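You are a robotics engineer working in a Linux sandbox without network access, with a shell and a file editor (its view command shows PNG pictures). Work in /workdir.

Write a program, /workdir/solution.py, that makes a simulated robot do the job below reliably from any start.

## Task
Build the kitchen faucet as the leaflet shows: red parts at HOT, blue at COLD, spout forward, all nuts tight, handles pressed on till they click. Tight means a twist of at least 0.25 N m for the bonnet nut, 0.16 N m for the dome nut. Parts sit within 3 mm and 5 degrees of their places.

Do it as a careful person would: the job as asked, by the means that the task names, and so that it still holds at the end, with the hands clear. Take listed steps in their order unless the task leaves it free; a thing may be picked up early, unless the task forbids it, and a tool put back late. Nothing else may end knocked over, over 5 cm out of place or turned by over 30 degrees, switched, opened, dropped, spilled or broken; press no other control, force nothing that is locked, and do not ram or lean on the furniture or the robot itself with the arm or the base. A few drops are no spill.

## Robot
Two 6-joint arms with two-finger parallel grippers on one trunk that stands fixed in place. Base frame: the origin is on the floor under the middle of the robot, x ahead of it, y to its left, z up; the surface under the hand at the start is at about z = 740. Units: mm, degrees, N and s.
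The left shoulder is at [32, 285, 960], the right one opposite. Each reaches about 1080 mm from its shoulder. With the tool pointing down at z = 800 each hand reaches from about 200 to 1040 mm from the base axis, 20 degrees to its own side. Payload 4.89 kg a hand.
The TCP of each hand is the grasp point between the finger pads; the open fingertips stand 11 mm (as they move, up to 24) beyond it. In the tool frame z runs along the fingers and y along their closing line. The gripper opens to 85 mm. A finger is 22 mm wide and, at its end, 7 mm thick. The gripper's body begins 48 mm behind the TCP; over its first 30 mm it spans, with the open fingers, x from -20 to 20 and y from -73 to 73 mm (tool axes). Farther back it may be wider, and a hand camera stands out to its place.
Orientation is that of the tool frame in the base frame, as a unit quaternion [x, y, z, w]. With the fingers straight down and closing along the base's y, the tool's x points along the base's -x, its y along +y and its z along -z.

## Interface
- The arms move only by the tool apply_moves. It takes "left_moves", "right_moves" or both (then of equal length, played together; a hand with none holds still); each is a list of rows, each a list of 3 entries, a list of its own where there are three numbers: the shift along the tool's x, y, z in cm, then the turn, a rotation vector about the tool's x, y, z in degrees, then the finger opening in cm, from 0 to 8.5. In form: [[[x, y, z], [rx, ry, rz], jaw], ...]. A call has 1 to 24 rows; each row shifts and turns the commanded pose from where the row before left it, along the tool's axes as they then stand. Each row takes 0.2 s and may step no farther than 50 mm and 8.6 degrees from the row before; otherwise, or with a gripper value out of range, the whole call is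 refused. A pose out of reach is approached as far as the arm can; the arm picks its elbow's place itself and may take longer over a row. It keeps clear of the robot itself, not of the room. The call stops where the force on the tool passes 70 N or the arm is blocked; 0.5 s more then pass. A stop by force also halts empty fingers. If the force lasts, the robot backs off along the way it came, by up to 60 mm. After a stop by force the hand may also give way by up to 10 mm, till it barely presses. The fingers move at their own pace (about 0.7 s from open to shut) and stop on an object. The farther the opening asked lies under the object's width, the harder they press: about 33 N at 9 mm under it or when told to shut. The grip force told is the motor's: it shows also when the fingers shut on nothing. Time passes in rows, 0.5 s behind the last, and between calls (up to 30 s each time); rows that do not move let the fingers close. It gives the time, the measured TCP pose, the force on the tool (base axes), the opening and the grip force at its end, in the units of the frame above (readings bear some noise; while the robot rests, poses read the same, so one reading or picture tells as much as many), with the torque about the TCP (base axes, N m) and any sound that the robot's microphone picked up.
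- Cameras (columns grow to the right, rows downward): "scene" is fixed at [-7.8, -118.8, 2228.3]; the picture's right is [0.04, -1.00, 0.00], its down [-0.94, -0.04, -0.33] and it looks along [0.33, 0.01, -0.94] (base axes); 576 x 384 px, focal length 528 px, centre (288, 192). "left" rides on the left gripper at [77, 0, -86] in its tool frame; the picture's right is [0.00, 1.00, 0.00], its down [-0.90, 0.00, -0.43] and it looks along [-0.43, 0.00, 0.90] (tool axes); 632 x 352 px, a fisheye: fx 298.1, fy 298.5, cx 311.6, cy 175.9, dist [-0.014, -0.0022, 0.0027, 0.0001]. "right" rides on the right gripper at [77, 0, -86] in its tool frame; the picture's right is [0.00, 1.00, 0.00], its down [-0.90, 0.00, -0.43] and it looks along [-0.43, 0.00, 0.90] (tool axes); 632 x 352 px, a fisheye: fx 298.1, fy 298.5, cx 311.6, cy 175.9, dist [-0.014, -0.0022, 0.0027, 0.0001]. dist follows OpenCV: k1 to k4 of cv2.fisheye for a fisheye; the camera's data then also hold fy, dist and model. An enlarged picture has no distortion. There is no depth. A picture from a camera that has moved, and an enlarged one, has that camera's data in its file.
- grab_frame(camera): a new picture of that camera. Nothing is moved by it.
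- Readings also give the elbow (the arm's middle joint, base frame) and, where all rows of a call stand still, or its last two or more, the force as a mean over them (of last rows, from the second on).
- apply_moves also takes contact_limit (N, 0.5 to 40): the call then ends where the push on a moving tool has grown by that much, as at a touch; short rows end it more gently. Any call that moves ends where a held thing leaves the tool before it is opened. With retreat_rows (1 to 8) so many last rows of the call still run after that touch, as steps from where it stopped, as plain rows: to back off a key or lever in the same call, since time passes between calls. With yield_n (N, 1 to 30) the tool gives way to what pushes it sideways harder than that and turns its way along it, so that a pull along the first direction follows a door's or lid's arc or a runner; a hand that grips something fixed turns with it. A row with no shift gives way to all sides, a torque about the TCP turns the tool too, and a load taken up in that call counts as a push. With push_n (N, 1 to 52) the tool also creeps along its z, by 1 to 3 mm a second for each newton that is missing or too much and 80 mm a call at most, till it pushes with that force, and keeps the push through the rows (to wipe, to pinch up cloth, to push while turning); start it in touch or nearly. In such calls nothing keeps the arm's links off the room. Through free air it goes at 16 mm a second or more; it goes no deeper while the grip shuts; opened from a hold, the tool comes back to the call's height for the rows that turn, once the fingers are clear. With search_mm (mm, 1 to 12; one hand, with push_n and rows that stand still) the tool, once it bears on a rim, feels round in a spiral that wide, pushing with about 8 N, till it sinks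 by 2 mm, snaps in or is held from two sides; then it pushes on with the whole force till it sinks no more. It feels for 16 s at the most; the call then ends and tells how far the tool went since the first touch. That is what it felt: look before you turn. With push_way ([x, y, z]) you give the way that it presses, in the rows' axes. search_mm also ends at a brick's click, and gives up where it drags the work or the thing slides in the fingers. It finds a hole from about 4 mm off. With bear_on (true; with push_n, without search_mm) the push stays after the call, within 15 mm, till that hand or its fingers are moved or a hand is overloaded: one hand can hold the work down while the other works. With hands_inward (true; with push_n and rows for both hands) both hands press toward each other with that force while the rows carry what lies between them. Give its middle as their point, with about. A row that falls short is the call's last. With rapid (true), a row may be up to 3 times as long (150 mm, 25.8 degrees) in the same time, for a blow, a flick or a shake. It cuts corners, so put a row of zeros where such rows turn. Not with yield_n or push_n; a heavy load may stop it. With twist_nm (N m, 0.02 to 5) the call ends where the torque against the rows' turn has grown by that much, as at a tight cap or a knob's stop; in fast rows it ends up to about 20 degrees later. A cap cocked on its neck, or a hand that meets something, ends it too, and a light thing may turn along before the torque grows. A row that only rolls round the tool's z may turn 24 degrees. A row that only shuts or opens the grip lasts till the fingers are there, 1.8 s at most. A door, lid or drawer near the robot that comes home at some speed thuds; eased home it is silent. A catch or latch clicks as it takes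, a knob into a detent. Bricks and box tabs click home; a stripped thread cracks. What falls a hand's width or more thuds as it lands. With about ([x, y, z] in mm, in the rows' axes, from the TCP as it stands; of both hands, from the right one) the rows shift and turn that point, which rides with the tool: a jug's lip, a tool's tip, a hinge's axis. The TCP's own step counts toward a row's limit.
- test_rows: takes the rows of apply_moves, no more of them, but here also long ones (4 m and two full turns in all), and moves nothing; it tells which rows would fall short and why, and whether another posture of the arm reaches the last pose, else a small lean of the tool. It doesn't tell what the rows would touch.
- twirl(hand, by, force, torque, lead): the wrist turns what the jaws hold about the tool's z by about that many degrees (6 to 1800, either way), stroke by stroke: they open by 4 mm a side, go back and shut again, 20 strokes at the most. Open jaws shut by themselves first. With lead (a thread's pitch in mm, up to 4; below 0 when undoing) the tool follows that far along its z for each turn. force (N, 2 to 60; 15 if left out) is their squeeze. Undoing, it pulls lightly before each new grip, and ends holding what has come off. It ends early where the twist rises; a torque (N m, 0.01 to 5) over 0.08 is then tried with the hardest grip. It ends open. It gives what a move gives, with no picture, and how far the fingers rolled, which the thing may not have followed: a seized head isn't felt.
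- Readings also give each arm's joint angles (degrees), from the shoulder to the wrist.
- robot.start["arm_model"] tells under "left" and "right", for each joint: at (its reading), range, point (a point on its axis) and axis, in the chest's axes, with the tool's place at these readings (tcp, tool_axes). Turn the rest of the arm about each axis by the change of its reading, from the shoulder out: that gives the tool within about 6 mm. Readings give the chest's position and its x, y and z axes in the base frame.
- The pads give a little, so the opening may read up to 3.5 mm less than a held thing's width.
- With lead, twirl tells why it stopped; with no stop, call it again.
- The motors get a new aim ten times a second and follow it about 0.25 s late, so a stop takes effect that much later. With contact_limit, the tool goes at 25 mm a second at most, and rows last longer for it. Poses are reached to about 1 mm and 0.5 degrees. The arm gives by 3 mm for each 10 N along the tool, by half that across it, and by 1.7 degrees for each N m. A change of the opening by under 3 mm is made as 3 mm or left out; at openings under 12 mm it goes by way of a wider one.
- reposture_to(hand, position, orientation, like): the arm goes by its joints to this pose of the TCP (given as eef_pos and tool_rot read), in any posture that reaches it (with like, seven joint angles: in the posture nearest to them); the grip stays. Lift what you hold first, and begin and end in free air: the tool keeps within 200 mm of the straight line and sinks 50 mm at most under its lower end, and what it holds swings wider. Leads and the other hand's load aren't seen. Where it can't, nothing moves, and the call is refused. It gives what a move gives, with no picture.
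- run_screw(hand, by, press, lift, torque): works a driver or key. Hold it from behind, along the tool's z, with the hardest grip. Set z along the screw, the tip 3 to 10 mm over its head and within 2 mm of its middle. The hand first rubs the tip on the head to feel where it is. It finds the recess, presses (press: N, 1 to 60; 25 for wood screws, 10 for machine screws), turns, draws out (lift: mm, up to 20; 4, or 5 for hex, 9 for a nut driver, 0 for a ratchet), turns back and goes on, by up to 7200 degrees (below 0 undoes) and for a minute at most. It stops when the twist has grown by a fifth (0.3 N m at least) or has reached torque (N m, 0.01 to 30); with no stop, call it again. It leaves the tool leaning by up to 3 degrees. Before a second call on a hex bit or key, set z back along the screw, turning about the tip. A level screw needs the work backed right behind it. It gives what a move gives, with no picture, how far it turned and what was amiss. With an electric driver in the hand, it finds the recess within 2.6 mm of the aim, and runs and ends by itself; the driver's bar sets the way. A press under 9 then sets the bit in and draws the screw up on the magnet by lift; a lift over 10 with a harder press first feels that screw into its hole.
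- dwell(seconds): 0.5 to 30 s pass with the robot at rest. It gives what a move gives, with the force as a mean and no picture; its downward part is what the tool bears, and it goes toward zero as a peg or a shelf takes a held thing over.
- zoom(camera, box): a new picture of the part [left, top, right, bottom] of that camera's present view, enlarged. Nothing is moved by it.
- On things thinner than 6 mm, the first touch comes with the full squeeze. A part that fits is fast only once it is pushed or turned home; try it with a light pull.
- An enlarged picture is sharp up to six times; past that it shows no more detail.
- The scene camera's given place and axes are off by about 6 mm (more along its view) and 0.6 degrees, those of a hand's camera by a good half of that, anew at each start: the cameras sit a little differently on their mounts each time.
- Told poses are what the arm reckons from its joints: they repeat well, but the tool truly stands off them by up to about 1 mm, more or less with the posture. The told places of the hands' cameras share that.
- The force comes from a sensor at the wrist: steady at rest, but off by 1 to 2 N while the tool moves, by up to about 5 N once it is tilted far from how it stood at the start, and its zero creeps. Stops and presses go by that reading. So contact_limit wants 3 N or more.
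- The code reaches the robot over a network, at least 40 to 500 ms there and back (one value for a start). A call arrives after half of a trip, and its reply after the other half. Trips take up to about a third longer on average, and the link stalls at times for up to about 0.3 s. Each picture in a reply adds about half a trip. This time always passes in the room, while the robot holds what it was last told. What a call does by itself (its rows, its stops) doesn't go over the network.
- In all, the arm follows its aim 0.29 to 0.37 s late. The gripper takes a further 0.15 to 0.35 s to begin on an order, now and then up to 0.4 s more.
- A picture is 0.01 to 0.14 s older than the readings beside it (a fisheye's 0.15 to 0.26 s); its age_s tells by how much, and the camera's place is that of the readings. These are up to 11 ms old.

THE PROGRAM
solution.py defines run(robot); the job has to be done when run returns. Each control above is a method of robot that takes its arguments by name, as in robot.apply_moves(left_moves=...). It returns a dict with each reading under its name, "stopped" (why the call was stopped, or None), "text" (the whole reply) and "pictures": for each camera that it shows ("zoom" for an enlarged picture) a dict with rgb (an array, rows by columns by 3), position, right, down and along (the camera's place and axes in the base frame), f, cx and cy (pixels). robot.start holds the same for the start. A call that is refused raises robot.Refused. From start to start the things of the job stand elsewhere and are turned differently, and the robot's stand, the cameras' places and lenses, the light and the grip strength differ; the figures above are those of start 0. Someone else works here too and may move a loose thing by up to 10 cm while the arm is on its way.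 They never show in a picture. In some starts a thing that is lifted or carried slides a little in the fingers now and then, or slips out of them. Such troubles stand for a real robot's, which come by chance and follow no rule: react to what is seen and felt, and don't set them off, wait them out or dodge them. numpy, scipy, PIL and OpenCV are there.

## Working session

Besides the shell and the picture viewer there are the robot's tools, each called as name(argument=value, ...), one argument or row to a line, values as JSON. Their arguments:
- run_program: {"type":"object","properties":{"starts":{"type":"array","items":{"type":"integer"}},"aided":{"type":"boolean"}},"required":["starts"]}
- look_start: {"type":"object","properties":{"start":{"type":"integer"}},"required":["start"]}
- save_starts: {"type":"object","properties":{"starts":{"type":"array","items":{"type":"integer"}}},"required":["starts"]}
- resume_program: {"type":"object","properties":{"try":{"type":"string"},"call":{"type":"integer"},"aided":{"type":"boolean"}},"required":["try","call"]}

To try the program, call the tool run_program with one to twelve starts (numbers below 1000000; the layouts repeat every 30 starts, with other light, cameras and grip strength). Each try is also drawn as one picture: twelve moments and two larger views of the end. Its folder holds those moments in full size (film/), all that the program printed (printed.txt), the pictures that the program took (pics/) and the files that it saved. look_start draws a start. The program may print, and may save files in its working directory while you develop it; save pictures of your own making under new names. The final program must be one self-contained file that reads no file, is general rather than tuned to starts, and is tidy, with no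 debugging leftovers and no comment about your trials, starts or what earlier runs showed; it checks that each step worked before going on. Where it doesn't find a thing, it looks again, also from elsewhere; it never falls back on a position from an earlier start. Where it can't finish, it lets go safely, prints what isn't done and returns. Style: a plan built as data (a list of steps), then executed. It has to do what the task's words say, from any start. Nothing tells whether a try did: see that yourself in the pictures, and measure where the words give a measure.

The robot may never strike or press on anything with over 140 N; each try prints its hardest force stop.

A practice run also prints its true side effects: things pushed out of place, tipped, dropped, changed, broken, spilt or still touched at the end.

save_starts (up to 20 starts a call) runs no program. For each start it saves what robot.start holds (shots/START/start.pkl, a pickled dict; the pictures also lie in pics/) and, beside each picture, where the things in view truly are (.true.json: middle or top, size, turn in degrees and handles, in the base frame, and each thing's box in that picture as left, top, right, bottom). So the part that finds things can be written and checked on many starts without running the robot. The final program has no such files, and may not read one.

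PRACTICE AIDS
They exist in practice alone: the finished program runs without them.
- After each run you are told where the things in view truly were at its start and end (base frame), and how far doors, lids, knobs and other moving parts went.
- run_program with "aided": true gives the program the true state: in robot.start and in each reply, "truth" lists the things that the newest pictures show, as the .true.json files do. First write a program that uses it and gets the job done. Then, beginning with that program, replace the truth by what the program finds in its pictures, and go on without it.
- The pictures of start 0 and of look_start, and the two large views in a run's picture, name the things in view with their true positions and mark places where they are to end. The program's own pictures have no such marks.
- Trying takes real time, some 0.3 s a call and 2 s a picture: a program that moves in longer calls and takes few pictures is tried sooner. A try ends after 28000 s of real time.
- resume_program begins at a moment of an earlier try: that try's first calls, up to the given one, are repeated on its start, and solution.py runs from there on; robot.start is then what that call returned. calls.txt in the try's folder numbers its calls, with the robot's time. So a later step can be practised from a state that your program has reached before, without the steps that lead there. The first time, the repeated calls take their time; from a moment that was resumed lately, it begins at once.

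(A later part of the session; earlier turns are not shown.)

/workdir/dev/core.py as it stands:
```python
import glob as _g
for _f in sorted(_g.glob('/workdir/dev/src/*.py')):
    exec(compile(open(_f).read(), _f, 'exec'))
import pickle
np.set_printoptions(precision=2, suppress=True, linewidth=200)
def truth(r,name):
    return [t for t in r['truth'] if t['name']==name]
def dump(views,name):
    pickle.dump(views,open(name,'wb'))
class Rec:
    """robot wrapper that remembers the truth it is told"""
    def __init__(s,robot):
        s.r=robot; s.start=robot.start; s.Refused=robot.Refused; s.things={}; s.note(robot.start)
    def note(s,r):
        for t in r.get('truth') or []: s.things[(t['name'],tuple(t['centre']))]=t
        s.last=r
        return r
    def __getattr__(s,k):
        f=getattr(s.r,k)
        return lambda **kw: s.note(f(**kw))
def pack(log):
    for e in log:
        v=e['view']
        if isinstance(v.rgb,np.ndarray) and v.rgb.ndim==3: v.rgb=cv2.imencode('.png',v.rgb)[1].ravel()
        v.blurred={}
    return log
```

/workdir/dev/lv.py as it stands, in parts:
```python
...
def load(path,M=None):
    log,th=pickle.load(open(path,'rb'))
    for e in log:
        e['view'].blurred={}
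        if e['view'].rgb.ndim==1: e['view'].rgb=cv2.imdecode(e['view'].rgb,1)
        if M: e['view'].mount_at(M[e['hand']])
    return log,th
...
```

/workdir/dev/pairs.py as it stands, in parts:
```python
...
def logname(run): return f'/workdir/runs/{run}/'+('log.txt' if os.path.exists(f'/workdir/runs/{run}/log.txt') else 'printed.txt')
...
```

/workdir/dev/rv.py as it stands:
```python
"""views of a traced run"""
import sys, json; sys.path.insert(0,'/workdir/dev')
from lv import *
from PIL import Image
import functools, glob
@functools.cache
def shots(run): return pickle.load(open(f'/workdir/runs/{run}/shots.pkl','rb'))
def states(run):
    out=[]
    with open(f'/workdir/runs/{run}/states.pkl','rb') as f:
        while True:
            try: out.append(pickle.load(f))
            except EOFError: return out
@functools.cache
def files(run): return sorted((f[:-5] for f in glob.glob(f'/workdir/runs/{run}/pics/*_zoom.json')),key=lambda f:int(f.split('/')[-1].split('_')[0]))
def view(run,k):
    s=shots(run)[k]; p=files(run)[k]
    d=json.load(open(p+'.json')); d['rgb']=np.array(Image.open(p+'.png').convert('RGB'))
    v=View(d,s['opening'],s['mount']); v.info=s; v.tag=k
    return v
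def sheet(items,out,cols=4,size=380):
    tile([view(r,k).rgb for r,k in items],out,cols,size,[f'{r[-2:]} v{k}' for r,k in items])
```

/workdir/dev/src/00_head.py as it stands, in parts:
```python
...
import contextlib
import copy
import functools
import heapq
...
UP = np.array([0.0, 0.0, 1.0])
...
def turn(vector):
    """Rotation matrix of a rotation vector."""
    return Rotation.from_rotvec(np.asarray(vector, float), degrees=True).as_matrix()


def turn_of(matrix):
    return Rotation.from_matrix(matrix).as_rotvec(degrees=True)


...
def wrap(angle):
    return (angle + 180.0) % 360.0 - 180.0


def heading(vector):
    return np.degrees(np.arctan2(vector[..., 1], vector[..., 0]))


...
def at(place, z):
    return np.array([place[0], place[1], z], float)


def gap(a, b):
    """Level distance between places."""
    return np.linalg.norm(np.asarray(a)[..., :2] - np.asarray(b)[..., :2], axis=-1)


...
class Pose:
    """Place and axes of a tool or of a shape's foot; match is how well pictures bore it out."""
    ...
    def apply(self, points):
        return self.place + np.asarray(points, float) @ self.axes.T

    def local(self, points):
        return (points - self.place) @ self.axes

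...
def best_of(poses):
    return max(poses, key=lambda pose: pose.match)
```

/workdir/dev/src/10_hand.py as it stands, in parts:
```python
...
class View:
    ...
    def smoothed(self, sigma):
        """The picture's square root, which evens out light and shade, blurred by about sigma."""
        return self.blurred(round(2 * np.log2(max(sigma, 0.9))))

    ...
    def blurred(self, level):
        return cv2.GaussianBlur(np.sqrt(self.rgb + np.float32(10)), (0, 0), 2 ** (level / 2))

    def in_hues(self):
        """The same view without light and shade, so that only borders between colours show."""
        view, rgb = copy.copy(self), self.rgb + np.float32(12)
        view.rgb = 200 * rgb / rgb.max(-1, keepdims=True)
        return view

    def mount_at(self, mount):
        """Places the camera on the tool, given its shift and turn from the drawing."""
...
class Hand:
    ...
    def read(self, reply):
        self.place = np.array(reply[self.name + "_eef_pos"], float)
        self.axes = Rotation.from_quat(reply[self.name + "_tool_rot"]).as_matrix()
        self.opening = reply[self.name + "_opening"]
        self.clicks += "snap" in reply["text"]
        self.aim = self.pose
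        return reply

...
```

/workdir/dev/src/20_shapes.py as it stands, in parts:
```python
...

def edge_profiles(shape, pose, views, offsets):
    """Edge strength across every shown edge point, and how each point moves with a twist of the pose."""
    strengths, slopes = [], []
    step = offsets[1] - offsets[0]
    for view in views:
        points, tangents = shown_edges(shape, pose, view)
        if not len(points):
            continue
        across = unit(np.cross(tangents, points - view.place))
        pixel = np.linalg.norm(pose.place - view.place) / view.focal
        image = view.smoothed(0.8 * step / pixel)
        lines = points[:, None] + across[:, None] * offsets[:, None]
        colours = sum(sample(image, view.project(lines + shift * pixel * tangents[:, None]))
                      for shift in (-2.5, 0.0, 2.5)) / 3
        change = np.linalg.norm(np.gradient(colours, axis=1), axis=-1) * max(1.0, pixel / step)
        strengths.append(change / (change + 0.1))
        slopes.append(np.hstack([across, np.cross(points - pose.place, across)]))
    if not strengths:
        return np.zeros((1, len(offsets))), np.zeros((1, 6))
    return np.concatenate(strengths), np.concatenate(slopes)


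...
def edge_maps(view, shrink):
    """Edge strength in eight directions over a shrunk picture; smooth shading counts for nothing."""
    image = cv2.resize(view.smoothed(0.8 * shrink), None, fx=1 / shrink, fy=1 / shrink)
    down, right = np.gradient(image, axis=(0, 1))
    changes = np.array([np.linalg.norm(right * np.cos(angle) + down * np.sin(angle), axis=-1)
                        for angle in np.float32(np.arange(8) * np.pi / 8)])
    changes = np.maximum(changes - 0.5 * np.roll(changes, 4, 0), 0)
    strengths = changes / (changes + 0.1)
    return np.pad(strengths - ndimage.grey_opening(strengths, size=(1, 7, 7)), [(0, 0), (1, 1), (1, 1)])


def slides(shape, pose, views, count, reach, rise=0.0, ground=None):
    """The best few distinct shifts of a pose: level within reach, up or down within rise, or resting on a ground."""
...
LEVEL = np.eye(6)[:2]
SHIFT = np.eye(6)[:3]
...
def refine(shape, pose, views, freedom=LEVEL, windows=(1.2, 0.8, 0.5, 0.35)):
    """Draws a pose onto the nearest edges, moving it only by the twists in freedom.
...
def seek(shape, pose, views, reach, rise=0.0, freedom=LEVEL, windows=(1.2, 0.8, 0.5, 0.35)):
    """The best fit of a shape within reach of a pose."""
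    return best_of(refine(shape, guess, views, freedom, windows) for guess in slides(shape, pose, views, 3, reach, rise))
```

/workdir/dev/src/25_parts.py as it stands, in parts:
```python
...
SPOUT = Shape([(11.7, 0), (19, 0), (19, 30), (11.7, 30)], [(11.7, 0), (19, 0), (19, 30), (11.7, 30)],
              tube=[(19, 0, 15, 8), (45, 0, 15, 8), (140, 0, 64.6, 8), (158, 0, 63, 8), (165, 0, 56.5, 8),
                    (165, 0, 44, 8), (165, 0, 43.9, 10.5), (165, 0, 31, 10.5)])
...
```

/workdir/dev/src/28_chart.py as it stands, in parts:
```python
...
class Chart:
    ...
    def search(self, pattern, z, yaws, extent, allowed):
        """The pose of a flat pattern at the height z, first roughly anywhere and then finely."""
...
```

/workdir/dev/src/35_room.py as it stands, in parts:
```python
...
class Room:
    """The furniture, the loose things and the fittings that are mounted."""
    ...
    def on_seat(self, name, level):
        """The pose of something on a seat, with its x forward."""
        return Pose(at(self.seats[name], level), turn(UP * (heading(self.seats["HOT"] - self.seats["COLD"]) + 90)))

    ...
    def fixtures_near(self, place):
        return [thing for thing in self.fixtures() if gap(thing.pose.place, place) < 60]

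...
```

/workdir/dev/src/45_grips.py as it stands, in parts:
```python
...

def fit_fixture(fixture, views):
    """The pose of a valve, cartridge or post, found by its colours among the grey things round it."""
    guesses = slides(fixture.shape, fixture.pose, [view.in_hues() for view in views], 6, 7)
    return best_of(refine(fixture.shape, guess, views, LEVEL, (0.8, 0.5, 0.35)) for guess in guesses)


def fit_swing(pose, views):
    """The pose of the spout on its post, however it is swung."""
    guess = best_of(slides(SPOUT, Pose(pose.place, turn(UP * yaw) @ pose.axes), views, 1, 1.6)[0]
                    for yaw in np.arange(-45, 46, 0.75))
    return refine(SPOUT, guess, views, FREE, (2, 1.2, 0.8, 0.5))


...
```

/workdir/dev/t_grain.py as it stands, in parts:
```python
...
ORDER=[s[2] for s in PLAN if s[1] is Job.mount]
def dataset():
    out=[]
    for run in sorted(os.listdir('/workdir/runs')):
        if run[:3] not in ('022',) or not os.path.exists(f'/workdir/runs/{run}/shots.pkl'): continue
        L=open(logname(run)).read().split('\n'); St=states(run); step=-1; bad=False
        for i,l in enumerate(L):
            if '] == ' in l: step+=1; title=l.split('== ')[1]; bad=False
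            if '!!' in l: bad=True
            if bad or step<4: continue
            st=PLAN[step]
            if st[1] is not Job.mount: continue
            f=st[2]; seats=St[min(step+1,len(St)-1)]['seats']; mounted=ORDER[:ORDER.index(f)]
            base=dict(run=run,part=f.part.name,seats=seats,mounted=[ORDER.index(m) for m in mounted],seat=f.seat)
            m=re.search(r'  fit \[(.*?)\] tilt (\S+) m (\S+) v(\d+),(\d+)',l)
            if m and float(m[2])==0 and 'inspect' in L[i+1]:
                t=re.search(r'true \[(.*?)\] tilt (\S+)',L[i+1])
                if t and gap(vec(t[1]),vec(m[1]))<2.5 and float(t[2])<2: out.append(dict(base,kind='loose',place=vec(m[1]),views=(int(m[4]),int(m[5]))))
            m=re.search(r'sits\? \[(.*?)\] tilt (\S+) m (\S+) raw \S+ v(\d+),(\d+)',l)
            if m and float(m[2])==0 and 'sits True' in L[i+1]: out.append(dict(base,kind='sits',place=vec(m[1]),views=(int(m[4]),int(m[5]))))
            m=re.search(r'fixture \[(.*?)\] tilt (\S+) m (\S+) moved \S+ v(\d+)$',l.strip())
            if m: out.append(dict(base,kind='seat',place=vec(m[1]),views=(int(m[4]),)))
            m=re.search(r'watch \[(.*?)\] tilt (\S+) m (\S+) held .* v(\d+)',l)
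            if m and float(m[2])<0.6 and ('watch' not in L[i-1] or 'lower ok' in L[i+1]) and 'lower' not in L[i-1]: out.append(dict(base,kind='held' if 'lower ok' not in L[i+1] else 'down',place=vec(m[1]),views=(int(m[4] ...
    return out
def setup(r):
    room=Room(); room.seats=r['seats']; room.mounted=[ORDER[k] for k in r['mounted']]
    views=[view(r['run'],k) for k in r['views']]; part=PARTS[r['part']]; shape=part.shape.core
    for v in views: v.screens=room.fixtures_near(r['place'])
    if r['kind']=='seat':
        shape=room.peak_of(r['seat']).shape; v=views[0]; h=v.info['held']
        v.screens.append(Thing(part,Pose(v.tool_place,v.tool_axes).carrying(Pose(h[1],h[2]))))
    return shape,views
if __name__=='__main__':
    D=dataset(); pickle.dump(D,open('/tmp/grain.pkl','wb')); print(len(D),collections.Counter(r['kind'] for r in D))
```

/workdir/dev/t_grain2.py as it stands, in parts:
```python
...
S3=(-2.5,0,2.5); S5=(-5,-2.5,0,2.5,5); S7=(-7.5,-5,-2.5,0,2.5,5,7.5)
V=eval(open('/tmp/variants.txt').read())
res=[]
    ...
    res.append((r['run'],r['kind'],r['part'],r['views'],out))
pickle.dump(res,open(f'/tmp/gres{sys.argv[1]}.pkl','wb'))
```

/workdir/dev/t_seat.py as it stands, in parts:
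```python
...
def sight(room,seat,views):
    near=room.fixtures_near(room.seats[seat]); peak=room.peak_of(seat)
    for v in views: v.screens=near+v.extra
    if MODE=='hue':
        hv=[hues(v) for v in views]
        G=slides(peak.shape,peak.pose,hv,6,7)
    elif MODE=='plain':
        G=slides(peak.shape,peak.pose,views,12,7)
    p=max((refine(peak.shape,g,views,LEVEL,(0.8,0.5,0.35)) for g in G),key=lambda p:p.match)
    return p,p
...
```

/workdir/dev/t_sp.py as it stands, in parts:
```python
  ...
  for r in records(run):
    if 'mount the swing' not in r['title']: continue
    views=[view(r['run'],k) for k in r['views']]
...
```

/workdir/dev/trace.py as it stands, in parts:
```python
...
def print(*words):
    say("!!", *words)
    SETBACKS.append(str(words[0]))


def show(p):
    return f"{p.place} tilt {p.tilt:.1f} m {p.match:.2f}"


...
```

```bash
cd /workdir; cp -r dev/src /tmp/src_bak4; python3 - <<'E'
import sys; sys.path.insert(0,'dev'); from edit import sub
sub('00_head.py',('''        """The picture's square root, which evens out light and shade, blurred by about sigma."""''',
'''        """The picture's square root, which evens out light and shade, blurred by about sigma; and the grain left."""'''),
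('''        return cv2.GaussianBlur(np.sqrt(self.rgb + np.float32(10)), (0, 0), 2 ** (level / 2))
''','''        image = cv2.GaussianBlur(np.sqrt(self.rgb + np.float32(10)), (0, 0), 2 ** (level / 2))
        return image, float(np.median(np.linalg.norm(np.gradient(image[::5], axis=1), axis=-1)))
'''))
sub('20_shapes.py',('''        image = view.smoothed(0.8 * step / pixel)
''','''        image, grain = view.smoothed(0.8 * step / pixel)
'''),
('''                      for shift in (-2.5, 0.0, 2.5)) / 3
        change = np.linalg.norm(np.gradient(colours, axis=1), axis=-1) * max(1.0, pixel / step)
        strengths.append(change / (change + 0.1))
''','''                      for shift in (-5.0, -2.5, 0.0, 2.5, 5.0)) / 5
        change = np.linalg.norm(np.gradient(colours, axis=1), axis=-1) * pixel / step
        change = np.maximum(change - 1.5 * grain, 0) * max(1.0, step / pixel)
        strengths.append(change / (change + 0.3))
'''),
('''    image = cv2.resize(view.smoothed(0.8 * shrink), None, fx=1 / shrink, fy=1 / shrink)
''','''    image = cv2.resize(view.smoothed(0.8 * shrink)[0], None, fx=1 / shrink, fy=1 / shrink)
'''))
E
cat > dev/t_seek.py <<'E'
from t_grain import *
D=pickle.load(open('/tmp/grain.pkl','rb'))
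D=D[int(sys.argv[1])::2]
CFG={}
@functools.lru_cache(4)
def edge_maps(view, shrink):
    image,grain=view.smoothed(0.8 * shrink)
    image = cv2.resize(image, None, fx=1 / shrink, fy=1 / shrink)
    down, right = np.gradient(image, axis=(0, 1))
    changes = np.array([np.linalg.norm(right * np.cos(angle) + down * np.sin(angle), axis=-1)
                        for angle in np.float32(np.arange(8) * np.pi / 8)])
    changes = np.maximum(changes - 0.5 * np.roll(changes, 4, 0)-CFG['k']*grain*shrink, 0)
    strengths = changes / (changes + CFG['c'])
    return np.pad(strengths - ndimage.grey_opening(strengths, size=(1, 7, 7)), [(0, 0), (1, 1), (1, 1)])
core.edge_maps=edge_maps
V=eval(open('/tmp/variants.txt').read())
res=[]
for n,r in enumerate(D):
    shape,views=setup(r); out={}
    p=refine(shape,Pose(r['place']),views,LEVEL,(0.8,0.5,0.35))
    g=Pose(p.place+turn(UP*37*n)@[3.5,0,0])
    for name,cfg in V.items():
        CFG.update(dict(k=0,c=0.1)); CFG.update(cfg); edge_maps.cache_clear()
        G=slides(shape,g,views,12,7)
        ok=[q.match for q in G if gap(q.place,p.place)<1.1]; no=[q.match for q in G if gap(q.place,p.place)>2]
        out[name]=(max(ok,default=0),max(no,default=0),p.match)
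    res.append((r['run'],r['kind'],r['part'],r['views'],out))
pickle.dump(res,open(f'/tmp/gres{sys.argv[1]}.pkl','wb'))
E
cat > /tmp/variants.txt <<'E'
{'now':{},'k1':dict(k=1),'k1c.3':dict(k=1,c=0.3),'c.3':dict(c=0.3),'k2c.3':dict(k=2,c=0.3),'k1c.6':dict(k=1,c=0.6)}
E
cd dev; time (OMP_NUM_THREADS=1 python3 t_seek.py 0 & OMP_NUM_THREADS=1 python3 t_seek.py 1; wait)
python3 - <<'E'
import pickle,numpy as np
R=pickle.load(open('/tmp/gres0.pkl','rb'))+pickle.load(open('/tmp/gres1.pkl','rb'))
for kind in ('loose','sits','held','down','seat'):
    print(kind)
    for n in R[0][4]:
        a=np.array([r[4][n] for r in R if r[1]==kind]); a=a[a[:,2]>0.6]
        print(f'  {n:8s} ratio',np.percentile(a[:,0]/a[:,1],[0,5,25,50]).round(2))
E
```

```text
looseTraceback (most recent call last):
  File "<stdin>", line 2, in <module>
  File "/workdir/dev/edit.py", line 4, in sub
    assert s.count(a)==1,(p,a,s.count(a))
           ^^^^^^^^^^^^^
AssertionError: ('/workdir/dev/src/00_head.py', '        """The picture\'s square root, which evens out light and shade, blurred by about sigma."""', 0)
Traceback (most recent call last):
  File "/workdir/dev/t_seek.py", line 24, in <module>
    G=slides(shape,g,views,12,7)
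  File "/workdir/dev/src/20_shapes.py", line 159, in slides
    maps = edge_maps(view, shrink)
  File "/workdir/dev/t_seek.py", line 7, in edge_maps
    image,grain=view.smoothed(0.8 * shrink)
    ^^^^^^^^^^^
ValueError: too many values to unpack (expected 2)
Traceback (most recent call last):
  File "/workdir/dev/t_seek.py", line 24, in <module>
    G=slides(shape,g,views,12,7)
  File "/workdir/dev/src/20_shapes.py", line 159, in slides
    maps = edge_maps(view, shrink)
  File "/workdir/dev/t_seek.py", line 7, in edge_maps
    image,grain=view.smoothed(0.8 * shrink)
    ^^^^^^^^^^^
ValueError: too many values to unpack (expected 2)

real	0m0.448s
user	0m0.788s
sys	0m0.052s
Traceback (most recent call last):
  File "<stdin>", line 7, in <module>
IndexError: index -1 is out of bounds for axis 0 with size 0
```

```bash
cd /workdir; python3 - <<'E'
import sys; sys.path.insert(0,'dev'); from edit import sub
sub('10_hand.py',('''        """The picture's square root, which evens out light and shade, blurred by about sigma."""''',
'''        """The picture's square root, which evens out light and shade, blurred by about sigma; and the grain left."""'''),
('''        return cv2.GaussianBlur(np.sqrt(self.rgb + np.float32(10)), (0, 0), 2 ** (level / 2))
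''','''        image = cv2.GaussianBlur(np.sqrt(self.rgb + np.float32(10)), (0, 0), 2 ** (level / 2))
        return image, float(np.median(np.linalg.norm(np.gradient(image[::5], axis=1), axis=-1)))
'''))
sub('20_shapes.py',('''        image = view.smoothed(0.8 * step / pixel)
''','''        image, grain = view.smoothed(0.8 * step / pixel)
'''),
('''                      for shift in (-2.5, 0.0, 2.5)) / 3
        change = np.linalg.norm(np.gradient(colours, axis=1), axis=-1) * max(1.0, pixel / step)
        strengths.append(change / (change + 0.1))
''','''                      for shift in (-5.0, -2.5, 0.0, 2.5, 5.0)) / 5
        change = np.linalg.norm(np.gradient(colours, axis=1), axis=-1) * pixel / step
        change = np.maximum(change - 1.5 * grain, 0) * max(1.0, step / pixel)
        strengths.append(change / (change + 0.3))
'''),
('''    image = cv2.resize(view.smoothed(0.8 * shrink), None, fx=1 / shrink, fy=1 / shrink)
''','''    image = cv2.resize(view.smoothed(0.8 * shrink)[0], None, fx=1 / shrink, fy=1 / shrink)
'''))
E
cd dev; time (OMP_NUM_THREADS=1 python3 t_seek.py 0 & OMP_NUM_THREADS=1 python3 t_seek.py 1; wait)
cat > /tmp/rep.py <<'E'
import pickle,numpy as np
R=pickle.load(open('/tmp/gres0.pkl','rb'))+pickle.load(open('/tmp/gres1.pkl','rb'))
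for kind in ('loose','sits','held','down','seat'):
    print(kind)
    for n in R[0][4]:
        a=np.array([r[4][n] for r in R if r[1]==kind]); a=a[a[:,2]>0.6]
        print(f'  {n:8s} ratio',np.percentile(a[:,0]/a[:,1],[0,5,25,50]).round(2))
E
python3 /tmp/rep.py
```

```text
loose
  now      ratio [1.44 1.52 1.69 1.82]
  k1       ratio [1.58 1.68 1.88 2.05]
  k1c.3    ratio [1.7  1.92 2.19 2.49]
  c.3      ratio [1.69 1.91 2.14 2.37]
  k2c.3    ratio [1.71 1.94 2.23 2.57]
  k1c.6    ratio [1.76 2.   2.36 2.68]
sits
  now      ratio [1.23 1.32 1.45 1.61]
  k1       ratio [1.38 1.49 1.69 1.78]
  k1c.3    ratio [1.39 1.53 1.8  2.01]
  c.3      ratio [1.39 1.52 1.73 1.91]
  k2c.3    ratio [1.35 1.58 1.83 2.06]
  k1c.6    ratio [1.37 1.58 1.84 2.11]
held
  now      ratio [0.94 1.07 1.31 1.52]
  k1       ratio [1.04 1.17 1.42 1.67]
  k1c.3    ratio [1.1  1.28 1.48 1.77]
  c.3      ratio [1.15 1.25 1.45 1.69]
  k2c.3    ratio [0.98 1.31 1.53 1.76]
  k1c.6    ratio [1.03 1.3  1.53 1.77]
down
  now      ratio [0.93 1.04 1.18 1.32]
  k1       ratio [0.99 1.09 1.24 1.43]
  k1c.3    ratio [1.01 1.09 1.29 1.43]
  c.3      ratio [1.02 1.13 1.24 1.38]
  k2c.3    ratio [0.88 1.03 1.29 1.43]
  k1c.6    ratio [0.94 1.06 1.28 1.43]
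seat
  now      ratio [0.   0.21 1.04 1.15]
  k1       ratio [0.   0.92 1.21 1.3 ]
  k1c.3    ratio [0.99 1.22 1.35 1.45]
  c.3      ratio [0.79 1.14 1.33 1.42]
  k2c.3    ratio [1.17 1.24 1.39 1.52]
  k1c.6    ratio [1.15 1.27 1.4  1.57]
real	1m1.525s
user	1m59.384s
sys	0m1.452s
```

```bash
cd /workdir; python3 - <<'E'
import sys; sys.path.insert(0,'dev'); from edit import sub
sub('20_shapes.py',
('''def edge_profiles(shape''','''def edge_strength(change, grain):
    change = np.maximum(change - 1.5 * grain, 0)
    return change / (change + 0.3)


def edge_profiles(shape'''),
('''        change = np.linalg.norm(np.gradient(colours, axis=1), axis=-1) * pixel / step
        change = np.maximum(change - 1.5 * grain, 0) * max(1.0, step / pixel)
        strengths.append(change / (change + 0.3))
''','''        change = np.linalg.norm(np.gradient(colours, axis=1), axis=-1)
        strengths.append(edge_strength(change * max(1.0, pixel / step), grain * max(1.0, step / pixel)))
'''),
('''    image = cv2.resize(view.smoothed(0.8 * shrink)[0], None, fx=1 / shrink, fy=1 / shrink)
    down, right = np.gradient(image, axis=(0, 1))
''','''    image, grain = view.smoothed(0.8 * shrink)
    down, right = np.gradient(cv2.resize(image, None, fx=1 / shrink, fy=1 / shrink), axis=(0, 1))
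'''),
('''    changes = np.maximum(changes - 0.5 * np.roll(changes, 4, 0), 0)
    strengths = changes / (changes + 0.1)
''','''    strengths = edge_strength(changes - 0.5 * np.roll(changes, 4, 0), grain * shrink)
'''))
E
cat > dev/t_seat2.py <<'E'
from t_grain import *
D=[r for r in pickle.load(open('/tmp/grain.pkl','rb')) if r['kind']=='seat'][int(sys.argv[1])::2]
rng=np.random.default_rng(0)
for r in D:
    shape,views=setup(r); out={}
    for mode in ('hue','plain'):
        P=[]
        for t in range(3):
            g=Pose(r['place']+at(rng.uniform(-3,3,2),0))
            G=slides(shape,g,[v.in_hues() for v in views] if mode=='hue' else views,6 if mode=='hue' else 3,7)
            p=best_of(refine(shape,q,views,LEVEL,(0.8,0.5,0.35)) for q in G); P.append([*(p.place-r['place'])[:2],p.match])
        out[mode]=np.array(P)
    if any(np.abs(P[:,:2]).max()>0.4 or P[:,2].min()<0.7 for P in out.values()): print(r['run'][-2:],r['part'],r['views'],{k:v.round(2).tolist() for k,v in out.items()})
E
cd dev; time (OMP_NUM_THREADS=1 python3 t_seat2.py 0 & OMP_NUM_THREADS=1 python3 t_seat2.py 1; wait); ls /tmp/sightings.pkl; sed -i 's/G=slides(peak.shape,peak.pose,views,12,7)/G=slides(peak.shape,peak.pose,views,3,7)/' t_seat.py; (python3 t_seat.py hue > /tmp/h.txt & python3 t_seat.py plain > /tmp/p.txt; wait); cat /tmp/h.txt /tmp/p.txt
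```

```text
47 dome nut (216,) {'hue': [[1.33, -1.37, 0.9], [1.33, -1.38, 0.9], [1.33, -1.37, 0.9]], 'plain': [[1.33, -1.38, 0.88], [1.33, -1.37, 0.9], [1.33, -1.37, 0.9]]}
49 swing spout (216,) {'hue': [[-1.86, 4.27, 0.94], [-1.86, 4.27, 0.93], [-1.86, 4.26, 0.93]], 'plain': [[-1.86, 4.27, 0.93], [-1.86, 4.27, 0.93], [-1.86, 4.27, 0.93]]}
44 swing spout (192,) {'hue': [[-0.05, -2.49, 0.91], [-0.05, -2.49, 0.91], [-0.05, -2.49, 0.91]], 'plain': [[-0.05, -2.49, 0.91], [-0.05, -2.48, 0.9], [-0.05, -2.49, 0.91]]}
47 slip ring (172,) {'hue': [[0.52, 1.48, 0.97], [0.52, 1.48, 0.96], [0.52, 1.48, 0.97]], 'plain': [[0.52, 1.48, 0.95], [0.52, 1.48, 0.95], [0.52, 1.48, 0.97]]}
49 slip ring (266,) {'hue': [[-4.59, 2.65, 0.88], [-4.59, 2.65, 0.9], [-4.59, 2.65, 0.88]], 'plain': [[-4.59, 2.65, 0.88], [-4.59, 2.65, 0.88], [-4.59, 2.65, 0.88]]}
/tmp/sightings.pkl
('washer', 811.3) match [0.95 0.96 0.98]
('cartridge', 800.0) match [0.95 0.97 0.99]
('nut', 810.0) match [0.96 0.96 0.99]
('cover', 790.0) match [0.88 0.89 0.95]
('handle', 833.4) match [0.71 0.77 0.87]
('ring', 791.0) match [0.88 0.94 0.97]
('spout', 794.0) match [0.84 0.89 0.94]
('ring', 825.0) match [0.18 0.62 0.94]
    34 342 POST [[-2.58, -7.37, 0.18, 0.0], [-2.89, -10.01, 0.19, 0.0], [-2.89, -10.03, 0.2, 0.0]]
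('nut', 833.3) match [0.91 0.91 0.95]
('washer', 811.3) match [0.95 0.96 0.98]
('cartridge', 800.0) match [0.95 0.96 0.99]
('nut', 810.0) match [0.95 0.96 0.98]
('cover', 790.0) match [0.84 0.89 0.95]
('handle', 833.4) match [0.71 0.77 0.87]
('ring', 791.0) match [0.88 0.94 0.97]
('spout', 794.0) match [0.83 0.89 0.94]
('ring', 825.0) match [0.26 0.64 0.94]
    34 342 POST [[3.43, -7.51, 0.26, 0.0], [4.15, -7.11, 0.26, 0.0], [4.13, -7.12, 0.26, 0.0]]
('nut', 833.3) match [0.91 0.91 0.95]
real	0m30.282s
user	0m58.657s
sys	0m0.473s
```

```bash
cd /workdir; python3 - <<'E'
import sys; sys.path.insert(0,'dev'); from edit import sub
sub('10_hand.py',('''    def in_hues(self):
        """The same view without light and shade, so that only borders between colours show."""
        view, rgb = copy.copy(self), self.rgb + np.float32(12)
        view.rgb = 200 * rgb / rgb.max(-1, keepdims=True)
        return view

''',''))
sub('00_head.py',('import copy\n',''))
sub('45_grips.py',('''def fit_fixture(fixture, views):
    """The pose of a valve, cartridge or post, found by its colours among the grey things round it."""
    guesses = slides(fixture.shape, fixture.pose, [view.in_hues() for view in views], 6, 7)
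    return best_of(refine(fixture.shape, guess, views, LEVEL, (0.8, 0.5, 0.35)) for guess in guesses)
''','''def fit_fixture(fixture, views):
    return seek(fixture.shape, fixture.pose, views, 8, windows=(0.8, 0.5, 0.35))
'''))
E
cat > dev/t_sp2.py <<'E'
from t_grain import *
runs=[r for r in sorted(os.listdir('/workdir/runs')) if r[:3]=='022'][int(sys.argv[1])::2]
for run in runs:
    L=open(logname(run)).read().split('\n'); St=states(run); step=-1
    for i,l in enumerate(L):
        if '] == ' in l: step+=1; title=l.split('== ')[1]
        if step<4: continue
        room=Room(); room.seats=St[min(step+1,len(St)-1)]['seats']; room.mounted=ORDER[:11]
        m=re.search(r'sits\? \[(.*?)\] tilt (\S+) m (\S+) raw \S+ v(\d+),(\d+)',l)
        if m and 'mount the swing' in title and 'sits?' not in L[i-1]:
            views=[view(run,int(m[k])) for k in (4,5)]
            for v in views: v.screens=room.fixtures_near(room.seats['POST'])
            goal=room.on_seat('POST',794); p=seek(SPOUT.core,goal,views,5,2,SHIFT); q=fit_swing(goal,views)
            t=[x for x in L[i:i+6] if 'sits T' in x or 'sits F' in x][0]
            print(run[-2:],'hub',p.place,round(p.match,2),'was',m[3],'whole',round(q.match,2),t[t.index('sits'):])
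        m=re.search(r'swing \[(.*?)\] tilt (\S+) m (\S+) off (\S+) v(\d+),(\d+)',l)
        if m:
            room.mounted=ORDER
            views=[view(run,int(m[k])) for k in (5,6)]
            for v in views: v.screens=room.fixtures_near(room.seats['POST'])
            goal=room.on_seat('POST',794); q=fit_swing(goal,views)
            print(run[-2:],'swing',q.place,'tilt %.1f'%q.tilt,'yaw %.1f'%heading(q.axes[:,0]),'goal %.1f'%heading(goal.axes[:,0]),round(q.match,2),'was',m[4],m[3],m[5])
E
cd dev; (python3 t_sp2.py 0 > /tmp/h.txt & python3 t_sp2.py 1 > /tmp/p.txt; wait); cat /tmp/h.txt /tmp/p.txt
```

```text
44 hub [503.63  15.77 788.27] 0.27 was 0.50 whole 0.37 sits False true [341.0, -253.0, 766.0] tilt 12 
44 hub [501.54  15.89 793.21] 0.76 was 0.65 whole 0.95 sits True true [426.0, -4.0, 829.0] tilt 3 
44 swing [502.16  15.19 796.68] tilt 1.7 yaw -174.0 goal -167.0 0.59 was -7.1 0.35 291
44 swing [501.94  15.66 796.14] tilt 1.5 yaw -166.7 goal -167.0 0.64 was 0.3 0.40 298
46 hub [486.83  32.25 796.29] 0.68 was 0.66 whole 0.92 sits True true [408.0, 38.0, 832.0] tilt 3 
46 swing [488.79  32.29 795.25] tilt 2.3 yaw 166.7 goal 175.0 0.8 was -8.8 0.47 252
46 swing [489.04  31.66 795.66] tilt 1.6 yaw 173.4 goal 175.0 0.74 was -1.6 0.45 259
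46 swing [488.39  32.22 796.3 ] tilt 1.5 yaw 176.3 goal 175.0 0.75 was 1.9 0.50 266
46 swing [486.91  33.98 794.07] tilt 3.2 yaw 177.3 goal 175.0 0.73 was 1.9 0.51 273
46 swing [488.65  31.59 795.13] tilt 2.1 yaw 173.3 goal 175.0 0.81 was -2.0 0.50 280
46 swing [487.93  30.9  792.02] tilt 3.3 yaw 176.0 goal 175.0 0.57 was -1.2 0.42 299
48 hub [525.25 143.85 787.8 ] 0.27 was 0.43 whole 0.31 sits False true [467.0, -132.0, 766.0] tilt 12 
48 hub [525.03 145.41 793.58] 0.68 was 0.59 whole 0.98 sits True true [446.0, 139.0, 829.0] tilt 3 
48 swing [526.98 145.43 793.91] tilt 1.8 yaw 178.5 goal -174.0 0.66 was -8.3 0.49 250
48 swing [525.44 145.09 794.53] tilt 2.2 yaw -172.9 goal -174.0 0.79 was 1.0 0.52 257
43 hub [492.13 -21.4  793.54] 0.67 was 0.63 whole 0.93 sits True true [413.0, -22.0, 829.0] tilt 3 
43 swing [493.24 -21.31 798.23] tilt 0.4 yaw 168.6 goal -179.4 0.66 was -11.9 0.39 184
43 swing [494.19 -21.11 795.12] tilt 1.7 yaw -179.4 goal -179.4 0.82 was 1.2 0.45 191
45 hub [514.43 100.98 793.79] 0.61 was 0.54 whole 0.94 sits True true [435.0, 101.0, 829.0] tilt 3 
45 swing [515.58 100.8  793.83] tilt 1.9 yaw 170.4 goal 179.9 0.75 was -9.6 0.43 205
45 swing [514.54 100.45 795.33] tilt 1.8 yaw -179.8 goal 179.9 0.71 was 0.4 0.45 212
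47 hub [610.13  53.78 790.  ] 0.32 was 0.61 whole 0.34 sits True true [634.0, -205.0, 766.0] tilt 12 
47 swing [608.71  54.28 793.84] tilt 3.3 yaw 148.9 goal -168.0 0.24 was -43.5 0.25 226
47 swing [610.37  52.85 789.27] tilt 2.5 yaw -123.7 goal -168.0 0.19 was 42.5 0.35 240
47 swing [610.13  52.97 793.12] tilt 8.0 yaw -120.3 goal -168.0 0.27 was 43.3 0.32 254
49 hub [541.8   17.17 792.04] 0.33 was 0.67 whole 0.4 sits True true [415.0, -217.0, 766.0] tilt 12 
```

```bash
cd /workdir/dev; cat > t_sp3.py <<'E'
from t_grain import *
runs=[r for r in sorted(os.listdir('/workdir/runs')) if r[:3]=='022' and r[-2:]!='47'][int(sys.argv[1])::2]
for run in runs:
    L=open(logname(run)).read().split('\n'); St=states(run)
    for i,l in enumerate(L):
        m=re.search(r'swing \[(.*?)\] tilt (\S+) m (\S+) off (\S+) v(\d+),(\d+)',l)
        if m:
            room=Room(); room.seats=St[-1]['seats']; room.mounted=ORDER
            views=[view(run,int(m[k])) for k in (5,6)]
            for v in views: v.screens=room.fixtures_near(room.seats['POST'])
            goal=room.on_seat('POST',794); q=fit_swing(goal,views)
            F=np.eye(6)[[0,1,5]]
            y=heading(q.axes[:,0]); g2=Pose(goal.place,turn(UP*y)@turn([0,1.5,0])); r=refine(SPOUT,g2,views,F,(2,1.2,0.8,0.5))
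            tip=lambda p: wrap(heading(p.apply([150,0,60])-goal.place)-heading(goal.axes[:,0]))
            print(run[-2:],m[5],views[0].info['hand'],views[1].info['hand'],'free: yaw %.1f tip %.1f'%(wrap(y-heading(goal.axes[:,0])),tip(q)),goal.local(q.place),turn_of(turn(-UP*y)@q.axes),'| level: yaw %.1f tip %.1f'%(wrap(heading(r.axes[:,0])-heading(goal.axes[:,0])),tip(r)),goal.local(r.place)[:2],round(r.match,2),round(q.match,2), 'goal %.1f'%heading(goal.axes[:,0]))
E
(python3 t_sp3.py 0 > /tmp/h.txt & python3 t_sp3.py 1 > /tmp/p.txt; wait); cat /tmp/h.txt /tmp/p.txt; ls ../runs/022_start46 ../runs/022_start46/film; grep -n -i "spout\|body" ../runs/022_start46/*.txt | grep -v "^../runs/022_start46/log" | cut -c1-250 | head
```

```text
44 291 left left free: yaw -7.0 tip -6.4 [0.05 0.75 2.68] [-0.63  1.6   0.01] | level: yaw -6.7 tip -6.2 [-0.    1.19] 0.5 0.59 goal -167.0
44 298 left left free: yaw 0.3 tip 0.5 [0.16 0.25 2.14] [-0.27  1.52  0.  ] | level: yaw 0.2 tip 0.4 [-1.3   0.57] 0.56 0.64 goal -167.0
46 252 left left free: yaw -8.3 tip -8.7 [-0.81  0.05  1.25] [ 0.91  2.07 -0.02] | level: yaw -8.6 tip -8.7 [-0.56 -0.16] 0.8 0.8 goal 175.0
46 259 left left free: yaw -1.6 tip -1.2 [-1.12  0.66  1.66] [-0.41  1.52  0.01] | level: yaw -1.7 tip -1.5 [-1.69  0.73] 0.75 0.74 goal 175.0
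46 266 left left free: yaw 1.3 tip 1.6 [-0.42  0.15  2.3 ] [-0.68  1.37  0.01] | level: yaw 1.1 tip 1.2 [-1.27 -0.01] 0.78 0.75 goal 175.0
46 273 left left free: yaw 2.3 tip 2.6 [ 1.21 -1.47  0.07] [-2.14 -2.41 -0.04] | level: yaw 2.2 tip 2.1 [-0.77 -0.34] 0.79 0.73 goal 175.0
46 280 left left free: yaw -1.7 tip -1.8 [-0.74  0.76  1.13] [ 1.07  1.76 -0.02] | level: yaw -1.9 tip -1.8 [-0.47  0.23] 0.74 0.81 goal 175.0
46 299 right right free: yaw 1.0 tip 0.2 [-0.08  1.51 -1.98] [ 3.3  -0.55  0.02] | level: yaw -0.2 tip 0.4 [-0.01  1.55] 0.48 0.57 goal 175.0
43 184 left left free: yaw -12.0 tip -11.8 [ 0.54 -0.04  4.23] [-0.4   0.03  0.  ] | level: yaw -11.3 tip -11.1 [-0.31  0.8 ] 0.74 0.66 goal -179.4
43 191 left left free: yaw 0.0 tip 0.1 [-0.41 -0.22  1.12] [-0.5   1.66  0.01] | level: yaw 0.1 tip 0.1 [-0.34  0.04] 0.8 0.82 goal -179.4
45 205 left left free: yaw -9.5 tip -9.1 [-1.23 -0.16 -0.17] [-1.45  1.19  0.02] | level: yaw -9.1 tip -9.0 [-1.25  0.47] 0.77 0.75 goal 179.9
45 212 left left free: yaw 0.3 tip 0.0 [-0.18  0.2   1.33] [ 0.87  1.55 -0.01] | level: yaw 0.7 tip 0.6 [-0.32 -0.45] 0.75 0.71 goal 179.9
48 250 right left free: yaw -7.5 tip -8.1 [-1.3   0.29 -0.09] [ 1.53  0.85 -0.01] | level: yaw -7.7 tip -7.8 [-0.48 -0.28] 0.7 0.66 goal -174.0
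48 257 left left free: yaw 1.1 tip 0.5 [0.26 0.47 0.53] [ 1.8   1.25 -0.02] | level: yaw 1.2 tip 1.1 [ 0.03 -0.32] 0.74 0.79 goal -174.0
../runs/022_start46:
calls.txt
film
film.png
log.txt
moves.txt
pics
printed.txt
shots.pkl
solution.py
states.pkl

../runs/022_start46/film:
00_0s.png
01_55s.png
02_113s.png
03_163s.png
04_257s.png
05_410s.png
06_693s.png
07_981s.png
08_1210s.png
09_1416s.png
10_1749s.png
11_2109s.png
```

```bash
cd /workdir; grep -n "swing \[\|twirl\|straddle " runs/022_start46/log.txt | tail -22 | cut -c1-170; grep -B2 -A2 "jaw 16.0" runs/022_start46/moves.txt | cut -c1-170
```

```text
230:[1307s c669]   straddle right [ 434.9 -249.   741.7] tilt 8.7 m 0.20 tool [ 449.5 -312.7  771.9] yaw -77 tilt 9 jaw 32 v185 
289:[1494s c793]   straddle right [267.4 -13.5 755.3] tilt 0.0 m 0.79 tool [267.7 -13.3 777.4] yaw 90 tilt 0 jaw 50 v231 
302:[1547s c824]   straddle left [571.7 420.9 739.5] tilt 0.0 m 0.89 tool [571.1 421.4 766.5] yaw -30 tilt 0 jaw 50 v240 
314:[1591s c854]   straddle left [488.3  32.3 832.9] tilt 0.0 m 0.89 tool [487.9  31.6 860.1] yaw -75 tilt 0 jaw 48 v249 
315:[1659s c855]    stop: twirl None fingers rolled: 1000.0 strokes: 7
316:[1684s c856]    stop: twirl the twist at the wrist rose to the torque asked for fingers rolled: 81.0 strokes: 3
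320:[1700s c869]    swing [488.   32.9 793.6] tilt 0.5 m 0.47 off -8.8 v252,253 
323:[1735s c887]   straddle left [488.4  32.3 828.8] tilt 0.0 m 0.92 tool [489.1  32.4 855.9] yaw 30 tilt 0 jaw 48 v256 
324:[1748s c888]    stop: twirl the twist at the wrist rose to the torque asked for fingers rolled: 0.0 strokes: 2
327:[1765s c901]    swing [489.3  31.7 795.1] tilt 1.4 m 0.45 off -1.6 v259,260 
330:[1798s c917]   straddle left [488.4  32.2 828. ] tilt 0.0 m 0.94 tool [489.   31.8 854.6] yaw -15 tilt 0 jaw 48 v263 
331:[1811s c918]    stop: twirl the twist at the wrist rose to the torque asked for fingers rolled: 1.0 strokes: 2
334:[1827s c931]    swing [488.1  32.3 795.7] tilt 1.3 m 0.50 off 1.9 v266,267 
337:[1858s c947]   straddle left [488.4  32.2 828.2] tilt 0.0 m 0.94 tool [488.6  32.4 855.3] yaw 75 tilt 0 jaw 48 v270 
338:[1872s c948]    stop: twirl the twist at the wrist rose to the torque asked for fingers rolled: 0.0 strokes: 2
341:[1888s c961]    swing [490.   32.8 794.4] tilt 3.4 m 0.51 off 1.9 v273,274 
344:[1924s c977]   straddle left [488.5  32.3 828.5] tilt 0.0 m 0.91 tool [488.3  32.3 855. ] yaw -120 tilt 0 jaw 48 v277 
345:[1937s c978]    stop: twirl the twist at the wrist rose to the torque asked for fingers rolled: 0.0 strokes: 2
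348:[1953s c991]    swing [488.6  32.  795.7] tilt 1.4 m 0.50 off -2.0 v280,281 
351:[1991s c1009]   straddle left [488.3  32.3 828.7] tilt 0.0 m 0.91 tool [488.8  32.4 855.8] yaw 120 tilt 0 jaw 48 v284 
352:[2005s c1010]    stop: twirl the twist at the wrist rose to the torque asked for fingers rolled: 0.0 strokes: 2
357:[2094s c1066]    swing [489.7  30.4 790.7] tilt 1.2 m 0.42 off -1.2 v299,300 
871 1708.0 left 16 aim [388.4  41.6 896.2] off [-0.2  0.4  0.2] jaw 67.0 66.8 F [0.3, -0.2, -0.9] 0.1  
872 1712.4 left 17 aim [388.2  42.  846.4] off [ 0.4 -0.5  0.2] jaw 67.0 66.8 F [0.6, 0.8, -0.7] 0.1 {'contact_limit': 6.0} 
873 1714.7 left 1 aim [388.3  41.9 846.5] off [ 0.1 -0.3  0.2] jaw 16.0 17.6 F [0.5, 0.7, -0.5] 20.1  
874 1716.3 left 1 aim [388.3  41.8 846.5] off [ 0.1 -0.2  0.2] jaw 30.0 30.0 F [0.7, 0.3, -0.5] 0.1  
875 1718.6 left 6 aim [388.3  41.8 901.6] off [-0.1 -0.2  0.3] jaw 30.0 30.0 F [0.7, 0.5, -1.2] 0.1  
--
903 1771.4 left 9 aim [389.7  40.4 896.2] off [ 0.4 -0.1 -0.1] jaw 39.0 39.2 F [0.3, -0.2, -0.9] 0.0  
904 1775.8 left 17 aim [390.1  40.3 846.1] off [ 0.1 -0.1  0.5] jaw 39.0 39.2 F [0.6, 0.4, -1.0] 0.1 {'contact_limit': 6.0} 
905 1778.3 left 1 aim [390.1  40.3 846.2] off [-0.1  0.1  0.4] jaw 16.0 17.6 F [0.6, 0.3, -1.2] 20.2  
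906 1780.2 left 1 aim [390.1  40.3 846.3] off [-0.1  0.1  0.3] jaw 30.0 30.0 F [0.8, 0.3, -1.2] 0.0  
907 1782.4 left 6 aim [390.1  40.3 901.4] off [ 0.3 -0.5 -0.2] jaw 30.0 30.0 F [-0.3, 0.3, -1.1] 0.1  
--
933 1833.3 left 9 aim [388.5  41.1 896.2] off [-1.1  0.1 -0.1] jaw 39.0 39.6 F [0.6, -0.3, -0.8] 0.1  
934 1837.8 left 17 aim [387.4  41.2 846.1] off [ 0.  -0.2  0.6] jaw 39.0 39.6 F [0.1, 0.2, -1.2] 0.1 {'contact_limit': 6.0} 
935 1839.4 left 1 aim [387.4  41.2 846.2] off [-0.1 -0.1  0.5] jaw 16.0 17.6 F [0.1, 0.2, -1.1] 20.2  
936 1841.1 left 1 aim [387.4  41.1 846.4] off [-0.1  0.1  0.4] jaw 30.0 30.0 F [0.4, 0.1, -1.3] 0.0  
937 1843.3 left 6 aim [387.4  41.2 901.5] off [0.2 0.  0.1] jaw 30.0 30.0 F [0.1, 0.2, -1.5] 0.0  
--
963 1895.6 left 15 aim [390.4  41.5 896.2] off [-0.  -0.6  0.4] jaw 40.0 40.0 F [0.2, 0.1, -1.1] 0.0  
964 1900.0 left 17 aim [390.4  40.9 846.6] off [0.  0.  0.5] jaw 40.0 40.0 F [0.1, 0.5, -0.7] 0.0 {'contact_limit': 6.0} 
965 1901.9 left 1 aim [390.4  40.9 846.7] off [-0.1  0.1  0.4] jaw 16.0 18.0 F [0.3, 0.1, -0.9] 20.4  
966 1903.5 left 1 aim [390.4  40.9 846.8] off [ 0.1 -0.2  0.4] jaw 30.0 30.0 F [0.0, 0.0, -1.2] 0.0  
967 1905.8 left 6 aim [390.4  40.9 901.9] off [-0.  -0.1 -0.2] jaw 30.0 30.0 F [0.2, 0.2, -1.0] 0.0  
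--
993 1960.9 left 20 aim [389.   40.8 896.2] off [ 0.3 -0.4  0.3] jaw 40.0 40.0 F [0.5, 0.0, -0.5] 0.1  
994 1965.3 left 17 aim [389.3  40.4 846.5] off [0.1 0.  0.7] jaw 40.0 40.0 F [0.0, 0.0, -1.4] 0.1 {'contact_limit': 6.0} 
995 1968.2 left 1 aim [389.3  40.4 846.7] off [-0.   0.2  0.5] jaw 16.0 18.0 F [0.0, 0.2, -1.1] 19.7  
996 1969.9 left 1 aim [389.3  40.5 846.8] off [-0.   0.1  0.4] jaw 30.0 30.0 F [0.1, 0.1, -1.1] 0.0  
997 1972.1 left 6 aim [389.3  40.5 901.9] off [-0.2  0.5 -0.5] jaw 30.0 30.0 F [0.1, 0.5, -2.0] 0.1  
```

```bash
cd /workdir/dev; cat t_fit.py; cat t_sp.py | head -40
```

```text
from pairs import *
import collections,time
from multiprocessing import Pool
runs=[f'018_start{s}' for s in (31,32,33,34,35,36,37,38,40)]
R=[r for run in runs for r in records(run)]
ORDER=[s[2] for s in PLAN if s[1] is Job.mount]
def work(r):
    m=re.match(r'\w+ the (.*) at (\w+)',r['title'])
    if not m or r['true'] is None: return
    if r['kind']=='inspect' and r['views'][0]%3 and 'wash' not in m[1] and 'ring' not in m[1]: return
    f=[f for f in ORDER if f.part.name==m[1] and f.seat==m[2]]
    f=f[-1] if r['nth']>=1 and len(f)>1 else f[0]
    part=f.part
    views=[view(r['run'],k) for k in r['views']]
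    st=[s for s in states(r['run']) if s['call']<views[0].info['call']][-1]
    room=Room(); room.seats=st['seats']; room.mounted=ORDER[:ORDER.index(f)]
    point=views[0].info['point']
    for v in views: v.screens=room.fixtures_near(point)
    t=time.time()
    if part is SWING_SPOUT: return
    room.furniture={k:Pose(*p) for k,p in st['furniture'].items()}; room.ground=Terrain()
    for name, pose in room.furniture.items():
        for x, y, half_x, half_y, height in BLOCKS[name]:
            room.ground.add(level_grid(pose.apply([x, y, 0]), half_x, half_y, 0.7, TABLE + height, heading(pose.axes[:, 0])))
    job=Job.__new__(Job); job.room=room; job.close_views=lambda *a: views
    q=None; p=None
    if r['kind']=='sits':
        p=judged(part, seek(part.shape, Pose(point-part.shape.middle), views, 5, 2, SHIFT), views)
        if not (is_sure(part,p) and np.all(np.abs(p.place-point+part.shape.middle)<[4.5,4.5,1.8]) and p.tilt<6):
            if part is SEAT_WASHER and holds_washer(fit_fixture(room.peak_of(f.seat),views),views): return
            r=dict(r,kind='notsits'); p=job.inspect(part,Pose(point-part.shape.middle),30)[0]
    else: p=job.inspect(part,Pose(point-part.shape.middle))[0]
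    b=p
    return dict(r,part=part.name,p=p,q=q,err=np.linalg.norm(b.apply(part.shape.middle)-r['true']),m=b.match,bt=b.tilt,t=time.time()-t)
with Pool(2) as P: O=[o for o in P.map(work,R,8) if o]
pickle.dump(O,open('/tmp/fits.pkl','wb'))
D=collections.defaultdict(list)
for o in O:
    good=o['err']<3 and min(abs(o['bt']-o['true_tilt']),abs(180-o['bt']-o['true_tilt']) if 'ring' in o['part'] or 'wash' in o['part'] else 99)<8
    D[o['part'].split()[-1]+str(len(o['part'])) if 'nut' in o['part'] else o['part'].split()[-1],o['kind'],good].append(o)
for k,l in sorted(D.items()): print(k,len(l),np.percentile([o['m'] for o in l],[0,10,50,100]),'t',np.max([o['t'] for o in l]).round(1))
for k,l in sorted(D.items()):
    for o in l:
        if k[2] and o['m']<0.58 or not k[2] and o['m']>0.4: print(k,o['run'][-2:],o['views'],f"m {o['m']:.2f} err {o['err']:.1f} tilt {o['bt']:.0f} true {o['true_tilt']} p {o['p'].match:.2f}")
from pairs import *
runs=[f'018_start{s}' for s in (33,34,35,38,40)]
ORDER=[s[2] for s in PLAN if s[1] is Job.mount]
print(len(grips(SWING_SPOUT)),[len(grips(p)) for p in TURNED_PARTS])
for run in runs:
  for r in records(run):
    if 'mount the swing' not in r['title']: continue
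    views=[view(r['run'],k) for k in r['views']]
    st=[s for s in states(r['run']) if s['call']<views[0].info['call']][-1]
    room=Room(); room.seats=st['seats']; room.mounted=ORDER[:ORDER.index(SPOUT_ON_POST)]
    for v in views: v.screens=room.fixtures_near(room.seats['POST'])
    if r['kind']=='sits':
        goal=room.on_seat('POST',794); out=[judged(SWING_SPOUT,seek(SPOUT.core,goal,views,5,2,fr),views) for fr in (SHIFT,FREE)]
        print(run[-2:],'sits',[(p.place-goal.place,round(p.tilt,1),round(p.match,2)) for p in out],r['true'],r['true_tilt'])
    else:
        g=[Pose(p,a) for n,p,a in st['loose'] if n=='swing spout'][0]
        if gap(g.place,r['place'])>15: continue
        p=fit_pose(SWING_SPOUT,g,views); 
        s=f"{run[-2:]} inspect {p.place} tilt {p.tilt:.0f} m {p.match:.2f} old {r['place']} {r['match']}"
        v=view(run,min(r['views'][1]+1,len(shots(run))-1))
        if v.info['opening']<40:
            l=judged(SWING_SPOUT,seek(SPOUT.core,p,[v],3),[v]); s+=f' last {l.match:.2f} {gap(l.place,p.place):.1f}'
        print(s)
```

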